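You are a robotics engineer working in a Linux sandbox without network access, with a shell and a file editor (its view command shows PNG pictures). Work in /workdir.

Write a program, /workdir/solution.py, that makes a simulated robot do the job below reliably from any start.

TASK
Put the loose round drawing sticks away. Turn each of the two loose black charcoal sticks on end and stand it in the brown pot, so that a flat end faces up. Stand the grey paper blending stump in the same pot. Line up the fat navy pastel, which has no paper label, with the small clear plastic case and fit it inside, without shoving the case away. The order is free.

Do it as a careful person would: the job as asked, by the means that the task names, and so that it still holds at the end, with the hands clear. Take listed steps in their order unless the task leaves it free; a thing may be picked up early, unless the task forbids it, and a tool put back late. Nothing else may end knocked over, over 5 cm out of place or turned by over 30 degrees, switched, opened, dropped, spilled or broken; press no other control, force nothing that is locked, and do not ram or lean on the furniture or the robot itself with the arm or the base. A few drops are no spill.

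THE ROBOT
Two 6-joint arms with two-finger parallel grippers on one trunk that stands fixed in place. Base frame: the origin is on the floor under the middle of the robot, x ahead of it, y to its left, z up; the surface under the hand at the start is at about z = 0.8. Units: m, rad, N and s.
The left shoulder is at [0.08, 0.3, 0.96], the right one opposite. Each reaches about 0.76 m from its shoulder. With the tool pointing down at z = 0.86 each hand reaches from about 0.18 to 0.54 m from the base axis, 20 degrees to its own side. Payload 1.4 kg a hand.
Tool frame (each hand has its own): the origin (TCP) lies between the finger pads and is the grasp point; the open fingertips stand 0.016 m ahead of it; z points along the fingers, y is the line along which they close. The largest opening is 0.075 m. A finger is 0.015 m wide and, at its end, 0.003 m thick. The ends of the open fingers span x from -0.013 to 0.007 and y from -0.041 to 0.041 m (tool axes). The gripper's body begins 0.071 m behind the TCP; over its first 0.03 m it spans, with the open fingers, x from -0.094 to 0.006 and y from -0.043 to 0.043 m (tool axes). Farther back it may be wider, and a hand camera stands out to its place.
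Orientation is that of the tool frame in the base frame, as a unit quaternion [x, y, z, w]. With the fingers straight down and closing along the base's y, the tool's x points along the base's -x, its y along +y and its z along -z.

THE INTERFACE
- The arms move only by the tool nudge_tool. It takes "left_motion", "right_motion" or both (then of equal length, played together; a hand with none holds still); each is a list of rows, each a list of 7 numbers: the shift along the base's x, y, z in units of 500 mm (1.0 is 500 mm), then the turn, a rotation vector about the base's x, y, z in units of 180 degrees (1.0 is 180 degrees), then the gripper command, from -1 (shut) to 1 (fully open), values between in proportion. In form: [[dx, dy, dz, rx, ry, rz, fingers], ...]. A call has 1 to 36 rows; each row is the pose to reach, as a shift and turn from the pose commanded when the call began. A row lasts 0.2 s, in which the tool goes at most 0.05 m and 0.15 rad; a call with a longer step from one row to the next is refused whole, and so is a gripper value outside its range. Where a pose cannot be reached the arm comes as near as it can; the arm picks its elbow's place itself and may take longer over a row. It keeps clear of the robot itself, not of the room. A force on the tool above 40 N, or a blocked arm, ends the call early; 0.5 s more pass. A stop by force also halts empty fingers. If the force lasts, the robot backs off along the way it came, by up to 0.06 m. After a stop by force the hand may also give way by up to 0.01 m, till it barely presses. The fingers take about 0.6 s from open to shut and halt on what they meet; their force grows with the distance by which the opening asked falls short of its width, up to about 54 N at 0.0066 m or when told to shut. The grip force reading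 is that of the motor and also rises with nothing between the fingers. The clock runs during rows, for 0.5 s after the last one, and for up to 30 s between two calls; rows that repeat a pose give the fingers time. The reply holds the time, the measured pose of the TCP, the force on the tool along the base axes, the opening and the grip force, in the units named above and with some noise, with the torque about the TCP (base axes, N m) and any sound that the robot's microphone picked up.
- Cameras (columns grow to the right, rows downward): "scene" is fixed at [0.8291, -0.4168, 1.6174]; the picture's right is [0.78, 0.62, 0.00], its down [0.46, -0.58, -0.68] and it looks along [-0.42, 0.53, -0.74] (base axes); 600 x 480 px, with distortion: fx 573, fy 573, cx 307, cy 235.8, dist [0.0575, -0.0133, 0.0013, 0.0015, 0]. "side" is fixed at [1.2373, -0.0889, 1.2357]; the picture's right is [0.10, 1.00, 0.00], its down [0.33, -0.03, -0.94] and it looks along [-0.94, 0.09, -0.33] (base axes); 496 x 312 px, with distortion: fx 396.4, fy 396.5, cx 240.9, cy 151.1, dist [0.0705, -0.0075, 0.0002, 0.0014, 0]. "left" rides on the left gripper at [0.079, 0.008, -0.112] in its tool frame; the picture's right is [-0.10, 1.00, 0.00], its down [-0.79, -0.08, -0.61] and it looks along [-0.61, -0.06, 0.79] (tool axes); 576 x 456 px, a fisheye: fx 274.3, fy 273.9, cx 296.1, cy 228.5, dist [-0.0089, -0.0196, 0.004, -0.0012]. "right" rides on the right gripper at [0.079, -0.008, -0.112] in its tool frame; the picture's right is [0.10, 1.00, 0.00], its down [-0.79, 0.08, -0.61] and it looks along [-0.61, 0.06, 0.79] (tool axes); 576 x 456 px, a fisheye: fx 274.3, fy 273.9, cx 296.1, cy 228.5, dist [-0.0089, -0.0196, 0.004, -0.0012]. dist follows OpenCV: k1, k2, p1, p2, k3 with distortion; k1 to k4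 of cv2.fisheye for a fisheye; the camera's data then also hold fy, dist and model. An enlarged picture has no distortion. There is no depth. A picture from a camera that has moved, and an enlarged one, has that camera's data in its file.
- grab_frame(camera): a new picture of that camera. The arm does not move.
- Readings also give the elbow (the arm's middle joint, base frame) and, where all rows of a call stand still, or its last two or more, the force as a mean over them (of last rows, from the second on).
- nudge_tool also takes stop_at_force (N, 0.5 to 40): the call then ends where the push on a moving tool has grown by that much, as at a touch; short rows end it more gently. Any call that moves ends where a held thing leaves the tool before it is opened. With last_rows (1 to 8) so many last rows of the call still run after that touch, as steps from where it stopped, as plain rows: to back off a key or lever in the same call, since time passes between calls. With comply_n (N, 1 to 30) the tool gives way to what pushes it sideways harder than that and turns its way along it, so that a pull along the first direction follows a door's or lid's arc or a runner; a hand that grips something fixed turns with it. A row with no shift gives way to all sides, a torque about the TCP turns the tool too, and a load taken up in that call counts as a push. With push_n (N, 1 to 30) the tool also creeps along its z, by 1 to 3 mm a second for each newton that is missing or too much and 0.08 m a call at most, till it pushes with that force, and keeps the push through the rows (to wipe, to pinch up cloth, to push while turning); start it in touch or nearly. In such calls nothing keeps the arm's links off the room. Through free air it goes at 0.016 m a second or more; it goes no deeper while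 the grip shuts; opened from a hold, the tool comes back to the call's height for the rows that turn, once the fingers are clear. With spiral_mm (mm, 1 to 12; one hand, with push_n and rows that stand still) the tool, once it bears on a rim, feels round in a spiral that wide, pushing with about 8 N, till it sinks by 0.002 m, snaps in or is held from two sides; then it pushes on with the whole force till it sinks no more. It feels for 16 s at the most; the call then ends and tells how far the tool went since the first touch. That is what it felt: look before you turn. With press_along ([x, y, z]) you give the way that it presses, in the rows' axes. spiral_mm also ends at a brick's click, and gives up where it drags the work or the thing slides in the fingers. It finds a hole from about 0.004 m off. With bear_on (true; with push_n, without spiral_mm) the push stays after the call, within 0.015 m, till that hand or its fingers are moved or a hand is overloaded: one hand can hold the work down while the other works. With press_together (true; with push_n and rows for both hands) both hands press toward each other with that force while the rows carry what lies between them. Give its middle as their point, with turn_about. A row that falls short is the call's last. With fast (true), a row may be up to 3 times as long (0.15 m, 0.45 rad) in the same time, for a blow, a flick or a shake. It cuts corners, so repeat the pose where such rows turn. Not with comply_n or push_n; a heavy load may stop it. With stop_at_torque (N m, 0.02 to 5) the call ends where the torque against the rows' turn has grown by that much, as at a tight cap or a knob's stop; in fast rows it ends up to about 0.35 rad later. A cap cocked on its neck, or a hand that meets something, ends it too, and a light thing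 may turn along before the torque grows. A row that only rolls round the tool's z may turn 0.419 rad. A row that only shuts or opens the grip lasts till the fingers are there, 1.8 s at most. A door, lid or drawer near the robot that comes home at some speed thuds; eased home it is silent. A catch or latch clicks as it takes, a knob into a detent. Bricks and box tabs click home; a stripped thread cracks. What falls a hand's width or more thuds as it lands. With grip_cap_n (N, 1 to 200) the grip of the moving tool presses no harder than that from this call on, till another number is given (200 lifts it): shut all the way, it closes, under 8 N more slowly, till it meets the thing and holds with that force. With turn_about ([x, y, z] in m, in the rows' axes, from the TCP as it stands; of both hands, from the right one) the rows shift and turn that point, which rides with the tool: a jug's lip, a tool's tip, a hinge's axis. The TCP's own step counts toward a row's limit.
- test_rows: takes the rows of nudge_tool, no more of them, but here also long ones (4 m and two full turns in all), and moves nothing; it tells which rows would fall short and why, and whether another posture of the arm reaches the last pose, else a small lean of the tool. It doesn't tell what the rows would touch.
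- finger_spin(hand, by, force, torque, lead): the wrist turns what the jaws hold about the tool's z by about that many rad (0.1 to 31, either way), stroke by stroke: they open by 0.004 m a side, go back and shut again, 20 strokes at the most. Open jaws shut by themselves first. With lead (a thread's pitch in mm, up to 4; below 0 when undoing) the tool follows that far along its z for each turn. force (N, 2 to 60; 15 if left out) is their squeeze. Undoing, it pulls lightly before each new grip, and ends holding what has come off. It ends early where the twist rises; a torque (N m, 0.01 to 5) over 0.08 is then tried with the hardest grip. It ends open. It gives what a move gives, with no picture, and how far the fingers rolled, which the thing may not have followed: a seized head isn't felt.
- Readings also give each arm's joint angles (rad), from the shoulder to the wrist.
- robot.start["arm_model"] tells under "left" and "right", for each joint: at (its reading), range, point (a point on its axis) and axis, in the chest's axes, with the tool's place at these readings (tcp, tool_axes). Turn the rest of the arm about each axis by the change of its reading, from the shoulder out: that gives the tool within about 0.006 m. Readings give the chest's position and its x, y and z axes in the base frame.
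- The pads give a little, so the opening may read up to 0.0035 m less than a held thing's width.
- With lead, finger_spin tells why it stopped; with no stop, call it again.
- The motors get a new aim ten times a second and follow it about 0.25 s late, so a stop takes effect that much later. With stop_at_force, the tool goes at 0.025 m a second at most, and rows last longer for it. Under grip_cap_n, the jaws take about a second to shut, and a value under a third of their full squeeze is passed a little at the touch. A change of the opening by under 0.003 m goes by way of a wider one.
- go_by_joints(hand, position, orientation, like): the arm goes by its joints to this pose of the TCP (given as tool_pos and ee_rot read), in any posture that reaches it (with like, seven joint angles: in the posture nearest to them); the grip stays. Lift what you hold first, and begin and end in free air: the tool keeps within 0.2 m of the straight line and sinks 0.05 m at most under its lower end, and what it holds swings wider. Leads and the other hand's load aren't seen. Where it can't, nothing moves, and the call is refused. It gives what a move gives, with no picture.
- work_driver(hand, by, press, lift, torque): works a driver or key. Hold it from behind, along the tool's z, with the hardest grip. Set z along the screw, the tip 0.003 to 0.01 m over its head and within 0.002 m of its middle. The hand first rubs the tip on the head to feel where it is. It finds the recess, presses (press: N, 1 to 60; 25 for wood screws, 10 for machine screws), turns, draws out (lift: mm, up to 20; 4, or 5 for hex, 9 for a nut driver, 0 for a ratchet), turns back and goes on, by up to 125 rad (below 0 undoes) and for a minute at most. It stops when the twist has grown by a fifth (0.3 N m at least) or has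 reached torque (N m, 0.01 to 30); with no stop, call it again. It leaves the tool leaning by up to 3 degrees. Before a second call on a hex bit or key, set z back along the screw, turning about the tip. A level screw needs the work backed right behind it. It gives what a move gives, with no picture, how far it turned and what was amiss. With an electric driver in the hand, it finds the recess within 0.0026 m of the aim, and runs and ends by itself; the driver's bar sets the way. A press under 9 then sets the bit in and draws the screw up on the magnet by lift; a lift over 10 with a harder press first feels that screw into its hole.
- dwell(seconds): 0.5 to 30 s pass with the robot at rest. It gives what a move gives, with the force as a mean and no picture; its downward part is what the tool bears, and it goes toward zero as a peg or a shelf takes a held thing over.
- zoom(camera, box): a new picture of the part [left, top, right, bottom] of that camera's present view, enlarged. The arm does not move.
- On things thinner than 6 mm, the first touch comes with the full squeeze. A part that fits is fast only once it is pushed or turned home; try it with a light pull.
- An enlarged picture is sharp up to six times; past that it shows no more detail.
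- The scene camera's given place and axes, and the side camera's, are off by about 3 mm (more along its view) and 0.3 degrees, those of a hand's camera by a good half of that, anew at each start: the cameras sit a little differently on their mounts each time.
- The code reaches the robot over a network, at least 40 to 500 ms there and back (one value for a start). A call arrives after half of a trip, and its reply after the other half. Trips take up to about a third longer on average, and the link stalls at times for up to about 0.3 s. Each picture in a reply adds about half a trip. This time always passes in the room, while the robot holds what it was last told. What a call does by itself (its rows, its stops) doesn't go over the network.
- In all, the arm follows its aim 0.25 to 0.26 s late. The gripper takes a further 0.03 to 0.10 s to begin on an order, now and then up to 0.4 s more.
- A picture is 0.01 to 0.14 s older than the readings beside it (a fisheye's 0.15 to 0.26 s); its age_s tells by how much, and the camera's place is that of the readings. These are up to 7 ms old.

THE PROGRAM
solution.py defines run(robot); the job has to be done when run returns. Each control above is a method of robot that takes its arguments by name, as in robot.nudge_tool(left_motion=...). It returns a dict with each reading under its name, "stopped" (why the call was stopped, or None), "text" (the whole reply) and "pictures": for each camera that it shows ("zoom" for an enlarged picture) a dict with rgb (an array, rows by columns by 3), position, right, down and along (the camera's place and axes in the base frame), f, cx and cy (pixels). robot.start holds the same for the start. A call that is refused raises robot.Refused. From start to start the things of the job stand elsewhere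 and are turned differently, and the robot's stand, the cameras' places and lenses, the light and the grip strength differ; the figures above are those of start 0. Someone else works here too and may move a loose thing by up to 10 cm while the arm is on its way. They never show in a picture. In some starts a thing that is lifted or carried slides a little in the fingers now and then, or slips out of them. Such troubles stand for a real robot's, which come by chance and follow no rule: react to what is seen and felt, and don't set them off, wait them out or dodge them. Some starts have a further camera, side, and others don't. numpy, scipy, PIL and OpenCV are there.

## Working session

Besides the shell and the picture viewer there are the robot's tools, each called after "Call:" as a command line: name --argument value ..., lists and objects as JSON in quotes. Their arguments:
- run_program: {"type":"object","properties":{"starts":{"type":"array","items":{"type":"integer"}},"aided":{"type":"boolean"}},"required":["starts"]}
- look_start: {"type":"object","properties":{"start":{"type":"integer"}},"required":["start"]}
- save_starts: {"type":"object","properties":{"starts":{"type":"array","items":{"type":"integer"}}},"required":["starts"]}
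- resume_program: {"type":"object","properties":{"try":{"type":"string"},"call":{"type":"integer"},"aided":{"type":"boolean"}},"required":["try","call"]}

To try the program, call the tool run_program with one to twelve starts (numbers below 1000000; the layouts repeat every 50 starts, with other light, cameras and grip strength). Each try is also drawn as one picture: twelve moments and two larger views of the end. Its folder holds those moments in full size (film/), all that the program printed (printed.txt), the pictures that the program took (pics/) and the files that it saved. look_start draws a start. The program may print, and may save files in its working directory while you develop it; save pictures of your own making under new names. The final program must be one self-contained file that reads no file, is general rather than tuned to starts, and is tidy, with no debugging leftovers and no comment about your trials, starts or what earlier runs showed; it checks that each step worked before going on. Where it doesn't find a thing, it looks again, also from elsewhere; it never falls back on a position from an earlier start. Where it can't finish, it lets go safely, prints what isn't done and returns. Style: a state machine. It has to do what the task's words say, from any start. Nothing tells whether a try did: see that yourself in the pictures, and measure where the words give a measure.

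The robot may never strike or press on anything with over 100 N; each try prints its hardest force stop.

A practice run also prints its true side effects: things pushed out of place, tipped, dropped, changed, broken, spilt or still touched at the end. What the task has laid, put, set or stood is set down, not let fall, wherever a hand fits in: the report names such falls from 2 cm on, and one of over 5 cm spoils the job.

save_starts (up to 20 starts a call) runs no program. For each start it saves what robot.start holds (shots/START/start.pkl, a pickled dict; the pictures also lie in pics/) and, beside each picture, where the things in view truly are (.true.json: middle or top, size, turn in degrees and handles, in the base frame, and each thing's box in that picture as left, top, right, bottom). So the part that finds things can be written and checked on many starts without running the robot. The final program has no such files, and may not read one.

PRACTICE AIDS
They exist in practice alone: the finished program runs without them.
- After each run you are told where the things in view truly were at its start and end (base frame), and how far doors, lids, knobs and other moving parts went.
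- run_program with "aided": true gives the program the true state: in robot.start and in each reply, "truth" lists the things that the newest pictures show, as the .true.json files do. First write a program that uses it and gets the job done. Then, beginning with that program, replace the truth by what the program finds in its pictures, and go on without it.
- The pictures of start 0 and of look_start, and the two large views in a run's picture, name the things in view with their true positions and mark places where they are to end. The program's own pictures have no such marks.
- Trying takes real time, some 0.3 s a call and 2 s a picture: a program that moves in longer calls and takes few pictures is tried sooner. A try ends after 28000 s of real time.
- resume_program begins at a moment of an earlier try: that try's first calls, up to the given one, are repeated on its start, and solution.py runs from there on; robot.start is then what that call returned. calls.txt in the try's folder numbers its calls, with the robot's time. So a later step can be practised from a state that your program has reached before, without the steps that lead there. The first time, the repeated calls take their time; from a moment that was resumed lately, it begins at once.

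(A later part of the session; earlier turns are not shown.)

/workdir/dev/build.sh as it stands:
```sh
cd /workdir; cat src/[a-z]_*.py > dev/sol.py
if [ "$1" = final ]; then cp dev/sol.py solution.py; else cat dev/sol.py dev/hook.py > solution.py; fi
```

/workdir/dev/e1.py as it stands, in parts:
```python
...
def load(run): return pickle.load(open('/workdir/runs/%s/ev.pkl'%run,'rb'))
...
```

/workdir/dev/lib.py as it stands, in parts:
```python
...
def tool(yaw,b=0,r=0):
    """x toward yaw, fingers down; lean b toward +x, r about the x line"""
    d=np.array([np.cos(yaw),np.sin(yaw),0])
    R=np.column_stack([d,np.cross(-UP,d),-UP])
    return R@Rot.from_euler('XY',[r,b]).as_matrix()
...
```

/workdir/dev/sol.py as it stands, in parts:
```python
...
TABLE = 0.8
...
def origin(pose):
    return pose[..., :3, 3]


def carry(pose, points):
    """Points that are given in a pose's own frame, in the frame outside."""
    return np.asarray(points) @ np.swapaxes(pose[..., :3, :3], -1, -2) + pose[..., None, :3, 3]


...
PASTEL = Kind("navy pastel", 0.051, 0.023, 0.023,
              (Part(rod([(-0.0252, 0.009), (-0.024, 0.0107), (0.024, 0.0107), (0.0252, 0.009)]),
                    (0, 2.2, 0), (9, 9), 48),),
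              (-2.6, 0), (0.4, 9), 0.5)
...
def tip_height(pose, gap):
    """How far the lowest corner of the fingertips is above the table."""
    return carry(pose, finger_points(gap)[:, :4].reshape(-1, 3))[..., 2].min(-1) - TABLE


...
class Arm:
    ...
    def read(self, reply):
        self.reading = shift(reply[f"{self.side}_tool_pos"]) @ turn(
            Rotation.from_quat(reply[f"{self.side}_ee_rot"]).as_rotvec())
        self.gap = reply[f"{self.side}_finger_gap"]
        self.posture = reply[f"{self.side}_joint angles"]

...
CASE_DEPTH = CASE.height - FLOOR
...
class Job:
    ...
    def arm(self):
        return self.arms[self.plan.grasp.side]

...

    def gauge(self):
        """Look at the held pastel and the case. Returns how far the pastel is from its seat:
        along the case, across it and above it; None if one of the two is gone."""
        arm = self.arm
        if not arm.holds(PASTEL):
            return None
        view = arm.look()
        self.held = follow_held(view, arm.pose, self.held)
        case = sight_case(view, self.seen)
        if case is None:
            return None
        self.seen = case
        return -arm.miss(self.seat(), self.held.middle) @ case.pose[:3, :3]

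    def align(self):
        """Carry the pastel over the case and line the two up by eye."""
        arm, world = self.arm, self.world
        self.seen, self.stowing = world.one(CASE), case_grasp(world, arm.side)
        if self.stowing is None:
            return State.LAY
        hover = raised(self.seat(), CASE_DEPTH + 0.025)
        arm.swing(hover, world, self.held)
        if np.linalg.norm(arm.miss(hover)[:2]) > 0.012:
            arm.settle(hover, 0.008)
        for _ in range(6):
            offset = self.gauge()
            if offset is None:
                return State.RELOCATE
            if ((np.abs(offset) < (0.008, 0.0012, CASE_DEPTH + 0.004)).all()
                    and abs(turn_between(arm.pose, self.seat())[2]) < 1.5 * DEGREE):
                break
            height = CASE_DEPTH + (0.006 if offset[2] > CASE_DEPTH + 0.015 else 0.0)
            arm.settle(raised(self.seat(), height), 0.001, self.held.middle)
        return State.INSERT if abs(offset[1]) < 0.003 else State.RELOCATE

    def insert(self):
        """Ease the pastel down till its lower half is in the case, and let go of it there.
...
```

Call:
run_program --starts '[1243]' --aided true

```text
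start 1243: the program ran to its end; ended at 387 s after 195 calls; force stops 0; side effects: none; picture: runs/083_start1243/film.png
truly, at the start (base frame, m): charcoal stick middle [0.521, 0.06, 0.805], turned 62.0 degrees; brush water pot middle [0.781, -0.079, 0.842], turned -147.0 degrees; charcoal stick middle [0.445, 0.052, 0.805], turned -69.0 degrees; paper blending stump middle [0.431, 0.187, 0.807], turned 13.0 degrees; fat pastel middle [0.408, -0.07, 0.811], turned -96.0 degrees; clear case top [0.438, -0.22, 0.804], turned -121.0 degrees; clear pastel case middle [0.438, -0.22, 0.813], turned -121.0 degrees; blue working pastel middle [0.644, 0.249, 0.812], turned -7.0 degrees; red working pastel middle [0.656, 0.285, 0.812], turned -1.0 degrees; pastel dish middle [0.65, 0.23, 0.807], turned -94.0 degrees; yellow working pastel middle [0.656, 0.213, 0.812], turned -1.0 degrees; green working pastel middle [0.644, 0.177, 0.812], turned -7.0 degrees; square pastel middle [0.61, -0.504, 0.815], turned -90.0 degrees; square pastel middle [0.63, -0.504, 0.815], turned -89.0 degrees; sanguine pastel pencil middle [0.69, 0.42, 0.804], turned -2.0 degrees; square pastel middle [0.65, -0.503, 0.815], turned -90.0 degrees
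truly, at the end (base frame, m): charcoal stick middle [0.8, -0.078, 0.863], turned -154.0 degrees; brush water pot middle [0.781, -0.079, 0.842], turned -147.0 degrees; charcoal stick middle [0.765, -0.063, 0.865], turned 130.0 degrees; paper blending stump middle [0.787, -0.067, 0.866], turned 52.0 degrees; fat pastel middle [0.425, -0.222, 0.815], turned -123.0 degrees; clear case top [0.428, -0.219, 0.804], turned -123.0 degrees; clear pastel case middle [0.428, -0.219, 0.813], turned -123.0 degrees; square pastel middle [0.61, -0.504, 0.815], turned -90.0 degrees; square pastel middle [0.61, -0.551, 0.815], turned -90.0 degrees; square pastel middle [0.63, -0.504, 0.815], turned -89.0 degrees; square pastel middle [0.63, -0.55, 0.815], turned -90.0 degrees
Everything is put away.
ap gr st ap gr al in ap gr la ap gr st ap gr la ap gr st t=384
```

```bash
cd /workdir && awk '/^ALIGN/{p=1} /^SURVEY/{p=0} p' runs/083_start1243/log.txt | grep -v "near #" | cut -c1-190; grep -n "insert\|settle<align" runs/083_start1243/moves.txt | cut -c1-200
```

```text
ALIGN #54 t=108
  swing #55 r True to 440,-223,871 miss -2.8,-3.3,-11.2 gap50.8
  held #56 -3.7,0.0,8.3 -> -5.0,-0.6,4.4 b0->-0 s0.75  true-in-tool -6,2,1 wt1  T[na 449,-221,882 y-120 t3]
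  case #56 cl 435,-224,811 y57 s0.88  T[cl 438,-220,813 y-121 t0]
  GAUGE 5.5,-10.9,66.3 true 5,-10,67 ct0
  settle #59 r True to 430,-220,845 miss -0.7,1.0,-0.2 gap50.8
  held #60 -5.0,-0.6,4.4 -> -5.0,-0.6,4.4 b-0->-0 s0.80  true-in-tool -6,1,1 wt0  T[na 437,-224,845 y-122 t3]
  case #60 cl 436,-221,810 y57 s0.74  T[cl 438,-220,813 y-121 t0]
  GAUGE -4.0,-1.7,29.5 true -4,-1,30 ct0
  settle #63 r True to 431,-218,838 miss -0.2,0.0,0.8 gap50.8
  held #64 -5.0,-0.6,4.4 -> -4.1,-0.5,3.2 b-0->-0 s0.81  true-in-tool -5,1,1 wt0  T[na 437,-220,838 y-122 t3]
  case #64 cl 433,-221,810 y55 s0.72  T[cl 434,-220,813 y-122 t0]
  GAUGE 0.9,-1.3,23.4 true 2,-3,23 ct0
  settle #67 r True to 430,-218,837 miss -0.0,-0.3,0.3 gap50.8
  held #68 -4.1,-0.5,3.2 -> -4.1,-0.5,3.2 b-0->0 s0.81  true-in-tool -6,1,0 wt0  T[na 435,-221,838 y-125 t3]
  case #68 cl 431,-222,810 y55 s0.73  T[cl 432,-219,813 y-123 t0]
  GAUGE 1.6,-1.8,22.9 true -0,-4,23 ct0
  settle #69 r True to 427,-219,837 miss 0.7,0.5,0.5 gap50.8
  held #70 -4.1,-0.5,3.2 -> -4.1,-0.5,3.2 b0->0 s0.80  true-in-tool -5,1,1 wt0  T[na 432,-222,837 y-125 t3]
  case #70 cl 431,-222,809 y56 s0.70  T[cl 431,-219,813 y-124 t0]
  GAUGE -0.1,-0.2,23.2 true -2,-3,22 ct0
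  settle #72 r True to 427,-219,836 miss -0.2,0.6,-0.7 gap50.8
  held #73 -4.1,-0.5,3.2 -> -4.1,-0.5,3.2 b0->0 s0.80  true-in-tool -6,1,0 wt0  T[na 433,-223,838 y-123 t3]
  case #73 cl 429,-222,809 y56 s0.73  T[cl 430,-219,813 y-124 t0]
  GAUGE -0.1,-2.1,23.2 true -2,-5,23 ct0
  settle #76 r True to 426,-219,837 miss -0.1,-0.9,-1.0 gap50.8
  stowing b-12 r0 cost 0.0
INSERT #76 t=145
  go #77 miss -0.8,0.2,-4.0  T[na 432,-222,831 y-123 t3] T[cl 431,-220,813 y-123 t0]
  go #78 miss -1.3,0.2,-3.2  T[na 433,-222,831 y-123 t3] T[cl 431,-220,813 y-123 t1]
  go #79 miss -0.2,-0.2,1.4  T[na 433,-222,831 y-123 t3] T[cl 432,-220,813 y-122 t1]
  fingers #80 63 gap 62.8 at 426,-219,828  T[na 433,-222,831 y-123 t3] T[cl 432,-220,813 y-122 t1] =>  T[na 427,-222,815 y-123 t86] T[cl 430,-219,813 y-122 t0]
  go #81 miss 5.8,1.3,14.8  T[na 425,-222,815 y-123 t83] T[cl 428,-219,813 y-123 t0]
  fingers #82 75 gap 74.8 at 420,-220,831  T[na 425,-222,815 y-123 t83] T[cl 428,-219,813 y-123 t0] =>  T[na 425,-222,815 y-123 t83] T[cl 428,-219,813 y-123 t0]
  go #83 miss -1.5,0.1,-0.8  T[na 425,-222,815 y-123 t83] T[cl 428,-219,813 y-123 t0]
50:#77 t146.1 send<go<insert r rows4 cmd -0,-1,-12 got 1,-1,-7 at 426,-219,830 F [0 0 3]  T[na 432,-222,831 y-123 t3] T[cl 431,-220,813 y-123 t0] | el1.79 G19 
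51:#78 t147.3 send<go<insert r rows3 cmd -1,0,-4 got 1,0,-1 at 427,-219,830 F [2 1 7]  T[na 433,-222,831 y-123 t3] T[cl 431,-220,813 y-123 t1] | el1.80 G18 
```

```bash
cd /workdir && cat > dev/z1.py <<'E'
import sys,glob,pickle,re
sys.path.insert(0,'dev')
from sol import *
for d in sorted(glob.glob('runs/081_*')+glob.glob('runs/083_*')+glob.glob('runs/066_*')):
    try: ev=pickle.load(open(d+'/ev.pkl','rb'))
    except Exception: continue
    hs=[e for e in ev if e['tag']=='held' and e['things'][0][0]==PASTEL.name]
    if not hs: continue
    e=hs[-1]; tool=e['tool']; mid=e['things'][0][1][:3,3]
    drop=mid[2]-TABLE-tip_height(tool,0.051)
    log=open(d+'/log.txt').read()
    cl=re.findall(r'case #\d+ .*T\[cl (-?\d+),(-?\d+)',log); cl=np.array(cl,float)
    print(d[5:],'drop %.1f'%(1000*drop),'held',np.round(1000*(mid-origin(tool))@tool[:3,:3],1),re.findall(r'stowing (b\S+ r\S+)',log)[-1:], 'rounds',len(cl),'drag %.0f'%np.linalg.norm(cl[-1]-cl[0]))
E
python3 dev/z1.py
```

```text
066_start710 drop 10.7 held [-1.3  0.   6.7] ['b-12 r0'] rounds 4 drag 0
066_start713 drop 10.1 held [-3.6  0.   7.7] ['b-12 r0'] rounds 11 drag 0
066_start714 drop 4.9 held [-2.5 -1.2 12.8] ['b-12 r0'] rounds 4 drag 0
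066_start721 drop 6.2 held [ 0.  -1.1 10.9] ['b-12 r0'] rounds 4 drag 0
066_start736 drop 4.6 held [-0.7  1.  12.7] ['b-12 r0'] rounds 3 drag 0
066_start740 drop 10.2 held [-0.9  2.   7.1] ['b-12 r0'] rounds 5 drag 0
066_start763 drop 10.3 held [-0.9 -2.6  7. ] ['b-12 r0'] rounds 3 drag 0
066_start786 drop 9.4 held [-2.7  1.6  8.3] ['b-12 r0'] rounds 4 drag 0
066_start813 drop 9.2 held [-0.7 -1.1  8. ] ['b-12 r0'] rounds 3 drag 0
066_start863 drop 11.8 held [-0.8 -1.1  5.4] ['b-12 r0'] rounds 6 drag 0
081_start1063 drop 13.9 held [-0.3  0.1  3.1] ['b-12 r0'] rounds 3 drag 0
081_start1101 drop 5.9 held [-2.   0.8 11.7] ['b-12 r0'] rounds 3 drag 0
081_start1104 drop 11.7 held [-3.7 -0.1  6.1] ['b-12 r0'] rounds 3 drag 0
081_start1107 drop 3.2 held [ 0.1 -1.  14. ] ['b-12 r0'] rounds 6 drag 0
081_start1112 drop 7.4 held [-3.8 -0.3 11.8] ['b-20 r0'] rounds 6 drag 1
081_start1118 drop 6.0 held [-1.3 -0.2 14.2] ['b-24 r-3'] rounds 2 drag 0
081_start1120 drop -0.6 held [-5.8 -2.  21.1] ['b-20 r0'] rounds 7 drag 1
081_start1125 drop 9.6 held [-1.7  0.5  7.9] ['b-12 r0'] rounds 3 drag 0
081_start1133 drop 8.9 held [-3.3 -0.7  9. ] ['b-12 r0'] rounds 5 drag 1
081_start1139 drop 7.9 held [-3.4  0.2 10. ] ['b-12 r0'] rounds 6 drag 0
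081_start1146 drop 8.9 held [-2.3 -0.3  8.8] ['b-12 r0'] rounds 3 drag 0
081_start740 drop 9.8 held [-2.1  2.4  7.8] ['b-12 r0'] rounds 6 drag 0
083_start1243 drop 14.6 held [-4.1 -0.5  3.2] ['b-12 r0'] rounds 6 drag 8
```

```bash
cd /workdir && python3 - <<'E'
s=open('src/e_job.py').read()
s=s.replace('''    def gauge(self):
''','''    def clearance(self):
        """How far above its seat the pastel is when it and the fingertips just clear the case."""
        seat = self.seat()
        underside = carry(seat, [self.held.middle])[0, 2] - PASTEL.height / 2 - TABLE
        return CASE_DEPTH + max(underside - tip_height(seat, self.arm.gap) + 0.002, 0)

    def gauge(self):
''')
s=s.replace('''            if ((np.abs(offset) < (0.008, 0.0012, CASE_DEPTH + 0.004)).all()
''','''            clear = self.clearance()
            if ((np.abs(offset) < (0.008, 0.0012, clear + 0.004)).all()
''')
s=s.replace('''            height = CASE_DEPTH + (0.006 if offset[2] > CASE_DEPTH + 0.015 else 0.0)
''','''            height = clear + (0.006 if offset[2] > clear + 0.015 else 0.0)
''')
open('src/e_job.py','w').write(s)
E
sh dev/build.sh; diff dev/sol.py dev/cand_082.py
```

```text
1466,1471d1465
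<     def clearance(self):
<         """How far above its seat the pastel is when it and the fingertips just clear the case."""
<         seat = self.seat()
<         underside = carry(seat, [self.held.middle])[0, 2] - PASTEL.height / 2 - TABLE
<         return CASE_DEPTH + max(underside - tip_height(seat, self.arm.gap) + 0.002, 0)
< 
1500,1501c1494
<             clear = self.clearance()
<             if ((np.abs(offset) < (0.008, 0.0012, clear + 0.004)).all()
---
>             if ((np.abs(offset) < (0.008, 0.0012, CASE_DEPTH + 0.004)).all()
1504c1497
<             height = clear + (0.006 if offset[2] > clear + 0.015 else 0.0)
---
>             height = CASE_DEPTH + (0.006 if offset[2] > CASE_DEPTH + 0.015 else 0.0)
```

Call:
run_program --starts '[1243,1063,863,1104]' --aided true

```text
start 1243: the program ran to its end; ended at 384 s after 195 calls; force stops 0; side effects: none; picture: runs/084_start1243/film.png
truly, at the start (base frame, m): charcoal stick middle [0.521, 0.06, 0.805], turned 62.0 degrees; brush water pot middle [0.781, -0.079, 0.842], turned -147.0 degrees; charcoal stick middle [0.445, 0.052, 0.805], turned -69.0 degrees; paper blending stump middle [0.431, 0.187, 0.807], turned 13.0 degrees; fat pastel middle [0.408, -0.07, 0.811], turned -96.0 degrees; clear case top [0.438, -0.22, 0.804], turned -121.0 degrees; clear pastel case middle [0.438, -0.22, 0.813], turned -121.0 degrees; blue working pastel middle [0.644, 0.249, 0.812], turned -7.0 degrees; red working pastel middle [0.656, 0.285, 0.812], turned -1.0 degrees; pastel dish middle [0.65, 0.23, 0.807], turned -94.0 degrees; yellow working pastel middle [0.656, 0.213, 0.812], turned -1.0 degrees; green working pastel middle [0.644, 0.177, 0.812], turned -7.0 degrees;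 square pastel middle [0.61, -0.504, 0.815], turned -90.0 degrees; square pastel middle [0.63, -0.504, 0.815], turned -89.0 degrees; sanguine pastel pencil middle [0.69, 0.42, 0.804], turned -2.0 degrees; square pastel middle [0.65, -0.503, 0.815], turned -90.0 degrees
truly, at the end (base frame, m): charcoal stick middle [0.797, -0.095, 0.865], turned 163.0 degrees; brush water pot middle [0.781, -0.079, 0.842], turned -147.0 degrees; charcoal stick middle [0.765, -0.062, 0.865], turned 160.0 degrees; paper blending stump middle [0.787, -0.061, 0.87], turned 66.0 degrees; fat pastel middle [0.431, -0.222, 0.815], turned -121.0 degrees; clear case top [0.432, -0.221, 0.804], turned -122.0 degrees; clear pastel case middle [0.432, -0.221, 0.813], turned -122.0 degrees; square pastel middle [0.61, -0.504, 0.815], turned -90.0 degrees; square pastel middle [0.61, -0.551, 0.815], turned -90.0 degrees; square pastel middle [0.63, -0.504, 0.815], turned -89.0 degrees; square pastel middle [0.63, -0.55, 0.815], turned -90.0 degrees
truly, parts that move: easel desk turns from 0 (shut) to 50 (open) degrees: -0 at the start, -0 to -0 on the way, -0 at the end
Everything is put away.
ap gr st ap gr al in ap gr la ap gr st ap gr la ap gr st t=380

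start 1063: the program ran to its end; ended at 361 s after 210 calls; force stops 0; side effects: none; picture: runs/084_start1063/film.png
truly, at the start (base frame, m): charcoal stick middle [0.473, 0.058, 0.805], turned -166.0 degrees; brush water pot middle [0.664, 0.018, 0.842], turned 160.0 degrees; charcoal stick middle [0.355, 0.271, 0.805], turned 9.0 degrees; paper blending stump middle [0.265, 0.25, 0.807], turned 86.0 degrees; fat pastel middle [0.377, -0.002, 0.811], turned 150.0 degrees; clear case top [0.339, -0.132, 0.804], turned 126.0 degrees; clear pastel case middle [0.339, -0.132, 0.813], turned 126.0 degrees; square pastel middle [0.56, -0.404, 0.815], turned -90.0 degrees; green working pastel middle [0.594, 0.277, 0.812], turned -7.0 degrees; blue working pastel middle [0.594, 0.349, 0.812], turned -7.0 degrees; square pastel middle [0.58, -0.404, 0.815], turned -89.0 degrees; yellow working pastel middle [0.606, 0.313, 0.812], turned -1.0 degrees; pastel dish middle [0.6, 0.33, 0.807], turned -94.0 degrees; square pastel middle [0.56, -0.451, 0.815], turned -90.0 degrees; square pastel middle [0.6, -0.403, 0.815], turned -90.0 degrees; red working pastel middle [0.606, 0.385, 0.812], turned -1.0 degrees
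truly, at the end (base frame, m): charcoal stick middle [0.661, -0.006, 0.866], turned 82.0 degrees; brush water pot middle [0.664, 0.018, 0.842], turned 160.0 degrees; charcoal stick middle [0.682, 0.008, 0.862], turned -81.0 degrees; paper blending stump middle [0.671, 0.005, 0.866], turned -81.0 degrees; fat pastel middle [0.337, -0.126, 0.815], turned 126.0 degrees; clear case top [0.337, -0.129, 0.804], turned 126.0 degrees; square pastel middle [0.56, -0.451, 0.815], turned -90.0 degrees; square pastel middle [0.56, -0.498, 0.815], turned -89.0 degrees; square pastel middle [0.56, -0.404, 0.815], turned -90.0 degrees; square pastel middle [0.56, -0.544, 0.815], turned -90.0 degrees; clear pastel case middle [0.337, -0.129, 0.813], turned 126.0 degrees; square pastel middle [0.58, -0.45, 0.815], turned -90.0 degrees; square pastel middle [0.58, -0.498, 0.814], turned -90.0 degrees; square pastel middle [0.56, -0.592, 0.815], turned -90.0 degrees; square pastel middle [0.58, -0.404, 0.815], turned -89.0 degrees; square pastel middle [0.58, -0.545, 0.814], turned -90.0 degrees
Everything is put away.
ap gr st ap gr la ap gr st ap gr al in ap gr st t=357

start 863: the program ran to its end; ended at 386 s after 204 calls; force stops 0; side effects: none; picture: runs/084_start863/film.png
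truly, at the start (base frame, m): charcoal stick middle [0.473, 0.058, 0.805], turned -166.0 degrees; brush water pot middle [0.664, 0.018, 0.842], turned 160.0 degrees; charcoal stick middle [0.355, 0.271, 0.805], turned 9.0 degrees; paper blending stump middle [0.265, 0.25, 0.807], turned 86.0 degrees; fat pastel middle [0.377, -0.002, 0.811], turned 150.0 degrees; clear case top [0.339, -0.132, 0.804], turned 126.0 degrees; clear pastel case middle [0.339, -0.132, 0.813], turned 126.0 degrees; square pastel middle [0.56, -0.404, 0.815], turned -90.0 degrees; green working pastel middle [0.594, 0.277, 0.812], turned -7.0 degrees; blue working pastel middle [0.594, 0.349, 0.812], turned -7.0 degrees; yellow working pastel middle [0.606, 0.313, 0.812], turned -1.0 degrees; pastel dish middle [0.6, 0.33, 0.807], turned -94.0 degrees; square pastel middle [0.56, -0.451, 0.815], turned -90.0 degrees; red working pastel middle [0.606, 0.385, 0.812], turned -1.0 degrees; square pastel middle [0.58, -0.45, 0.815], turned -90.0 degrees; square pastel middle [0.56, -0.498, 0.815], turned -89.0 degrees
truly, at the end (base frame, m): charcoal stick middle [0.661, -0.004, 0.864], turned 86.0 degrees; brush water pot middle [0.664, 0.018, 0.842], turned 160.0 degrees; charcoal stick middle [0.684, 0.018, 0.862], turned -53.0 degrees; paper blending stump middle [0.671, 0.007, 0.866], turned -63.0 degrees; fat pastel middle [0.338, -0.131, 0.815], turned 127.0 degrees; clear case top [0.339, -0.132, 0.804], turned 126.0 degrees; square pastel middle [0.56, -0.451, 0.815], turned -90.0 degrees; square pastel middle [0.56, -0.498, 0.815], turned -89.0 degrees; square pastel middle [0.56, -0.404, 0.815], turned -90.0 degrees; square pastel middle [0.56, -0.544, 0.815], turned -90.0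 degrees; clear pastel case middle [0.339, -0.132, 0.813], turned 126.0 degrees; square pastel middle [0.58, -0.45, 0.815], turned -90.0 degrees; square pastel middle [0.58, -0.498, 0.814], turned -90.0 degrees; square pastel middle [0.56, -0.592, 0.815], turned -90.0 degrees; square pastel middle [0.58, -0.404, 0.815], turned -89.0 degrees; square pastel middle [0.58, -0.545, 0.814], turned -90.0 degrees
Everything is put away.
ap gr st ap gr la ap gr st ap gr al in ap ap gr st t=381

start 1104: the program ran to its end; ended at 318 s after 163 calls; force stops 0; side effects: none; picture: runs/084_start1104/film.png
truly, at the start (base frame, m): charcoal stick middle [0.501, 0.004, 0.805], turned -92.0 degrees; brush water pot middle [0.709, 0.017, 0.842], turned 154.0 degrees; charcoal stick middle [0.368, 0.191, 0.805], turned -161.0 degrees; paper blending stump middle [0.331, 0.088, 0.807], turned 166.0 degrees; fat pastel middle [0.402, -0.021, 0.811], turned -64.0 degrees; clear case top [0.362, -0.195, 0.804], turned 17.0 degrees; clear pastel case middle [0.362, -0.195, 0.813], turned 17.0 degrees; blue working pastel middle [0.594, 0.249, 0.812], turned -7.0 degrees; red working pastel middle [0.606, 0.285, 0.812], turned -1.0 degrees; pastel dish middle [0.6, 0.23, 0.807], turned -94.0 degrees; yellow working pastel middle [0.606, 0.213, 0.812], turned -1.0 degrees; green working pastel middle [0.594, 0.177, 0.812], turned -7.0 degrees; square pastel middle [0.56, -0.504, 0.815], turned -90.0 degrees; sanguine pastel pencil middle [0.64, 0.42, 0.804], turned -2.0 degrees; square pastel middle [0.58, -0.504, 0.815], turned -89.0 degrees; square pastel middle [0.6, -0.503, 0.815], turned -90.0 degrees
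truly, at the end (base frame, m): charcoal stick middle [0.73, 0.012, 0.863], turned 120.0 degrees; brush water pot middle [0.709, 0.017, 0.842], turned 154.0 degrees; charcoal stick middle [0.712, -0.005, 0.865], turned 99.0 degrees; paper blending stump middle [0.723, -0.002, 0.874], turned 97.0 degrees; fat pastel middle [0.362, -0.195, 0.815], turned -162.0 degrees; clear case top [0.362, -0.194, 0.804], turned 17.0 degrees; clear pastel case middle [0.362, -0.194, 0.813], turned 17.0 degrees; square pastel middle [0.56, -0.504, 0.815], turned -90.0 degrees; square pastel middle [0.56, -0.551, 0.815], turned -90.0 degrees; square pastel middle [0.58, -0.504, 0.815], turned -89.0 degrees; square pastel middle [0.56, -0.598, 0.815], turned -89.0 degrees; square pastel middle [0.58, -0.55, 0.815], turned -90.0 degrees; square pastel middle [0.6, -0.503, 0.815], turned -90.0 degrees; square pastel middle [0.58, -0.598, 0.814], turned -90.0 degrees; square pastel middle [0.56, -0.644, 0.815], turned -90.0 degrees; square pastel middle [0.6, -0.55, 0.815], turned -90.0 degrees
Everything is put away.
ap gr st ap gr st ap gr st ap gr al in t=313
```

```bash
cd /workdir && for s in 1243 1063; do awk '/^ALIGN/{p=1} /^SURVEY/{p=0} p' runs/084_start$s/log.txt | grep "GAUGE\|case #\|go #\|fingers\|INSERT" | cut -c1-175; done; for d in runs/081_* runs/084_*; do awk '/^INSERT/{p=1} /^SURVEY/{p=0} p' $d/log.txt | grep "fingers.* 63 gap" | sed 's/.*at [-0-9,]*  T\[na [-0-9]*,[-0-9]*,\([0-9]*\).*=>.*T\[na [-0-9]*,[-0-9]*,\([0-9]*\).*/\1>\2/' | tr '\n' ' '; done
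```

```text
  case #50 cl 435,-223,811 y57 s0.87  T[cl 438,-220,813 y-121 t0]
  GAUGE 3.1,-8.5,61.4 true 3,-7,64 ct0
  case #54 cl 436,-221,810 y58 s0.74  T[cl 438,-220,813 y-121 t0]
  GAUGE -0.5,-0.6,30.9 true -1,0,32 ct0
  case #56 cl 436,-221,810 y58 s0.72  T[cl 438,-220,813 y-121 t0]
  GAUGE -1.2,-1.5,24.2 true -1,0,27 ct0
  case #60 cl 436,-223,810 y57 s0.71  T[cl 438,-220,813 y-121 t0]
  GAUGE 1.9,2.6,26.5 true 1,2,26 ct0
  case #64 cl 434,-223,810 y58 s0.74  T[cl 436,-221,813 y-121 t0]
  GAUGE 0.7,-2.7,25.0 true -0,-4,25 ct0
  case #67 cl 434,-222,810 y58 s0.73  T[cl 436,-221,813 y-121 t0]
  GAUGE -1.7,0.9,25.8 true -2,1,27 ct0
INSERT #68 t=134
  go #69 miss -0.5,0.4,0.2  T[na 436,-221,829 y-122 t4] T[cl 435,-221,813 y-121 t0]
  fingers #70 63 gap 62.8 at 431,-219,829  T[na 436,-221,829 y-122 t4] T[cl 435,-221,813 y-121 t0] =>  T[na 433,-222,815 y-120 t14] T[cl 435,-221,813 y-121 t0]
  go #71 miss 5.1,1.3,11.6  T[na 431,-222,815 y-121 t11] T[cl 432,-221,813 y-122 t0]
  fingers #72 75 gap 74.8 at 426,-220,836  T[na 431,-222,815 y-121 t11] T[cl 432,-221,813 y-122 t0] =>  T[na 431,-222,815 y-121 t11] T[cl 432,-221,813 y-122 t0]
  go #73 miss -0.2,-0.6,0.5  T[na 431,-222,815 y-121 t11] T[cl 432,-221,813 y-122 t0]
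  case #145 cl 336,-131,816 y129 s0.71  T[cl 339,-132,813 y126 t0]
  GAUGE -5.2,1.0,52.4 true -4,5,57 ct0
  case #148 cl 337,-129,816 y128 s0.68  T[cl 339,-132,813 y126 t0]
  GAUGE 0.5,0.5,29.9 true 2,5,35 ct0
  case #150 cl 337,-129,816 y128 s0.68  T[cl 339,-132,813 y126 t0]
  GAUGE 0.4,-1.3,24.2 true 3,2,29 ct0
  case #154 cl 337,-130,816 y128 s0.68  T[cl 339,-132,813 y126 t0]
  GAUGE 1.2,0.5,20.7 true 3,4,25 ct0
INSERT #154 t=270
  go #155 miss 0.2,0.9,-4.1  T[na 335,-132,836 y128 t5] T[cl 339,-132,813 y126 t0]
  go #156 miss 0.2,0.5,-3.3  T[na 335,-132,836 y128 t6] T[cl 339,-132,813 y126 t0]
  go #157 miss 0.1,-0.3,1.4  T[na 335,-132,836 y128 t6] T[cl 339,-132,813 y126 t0]
  fingers #158 63 gap 62.7 at 331,-135,844  T[na 335,-132,836 y128 t6] T[cl 339,-132,813 y126 t0] =>  T[na 337,-126,815 y126 t74] T[cl 338,-129,813 y126 t0]
  go #159 miss 4.0,2.4,14.0  T[na 337,-126,815 y126 t74] T[cl 337,-129,813 y126 t0]
  fingers #160 75 gap 74.9 at 328,-137,849  T[na 337,-126,815 y126 t74] T[cl 337,-129,813 y126 t0] =>  T[na 337,-126,815 y126 t74] T[cl 337,-129,813 y126 t0]
  go #161 miss 0.1,0.2,1.5  T[na 337,-126,815 y126 t74] T[cl 337,-129,813 y126 t0]
829>815 832>815 826>815 827>815 831>815 837>815 830>815 828>815 828>815 828>815 832>815 833>815 836>815 827>815 829>815 828>815 
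```

```bash
cd /workdir && sh dev/build.sh final && cp solution.py dev/cand_085.py && rm -rf dev/src_085 && cp -r src dev/src_085 && md5sum solution.py && awk 'length>100' solution.py | wc -l; grep -c "open(\|truth\|pickle" solution.py; tail -5 solution.py
```

```text
c29319994ff5568bd3e746fb9d65a2de  solution.py
0
0

def run(robot):
    job, state = Job(robot), State.SURVEY
    while state is not State.END:
        state = getattr(job, state.name.lower())()
```

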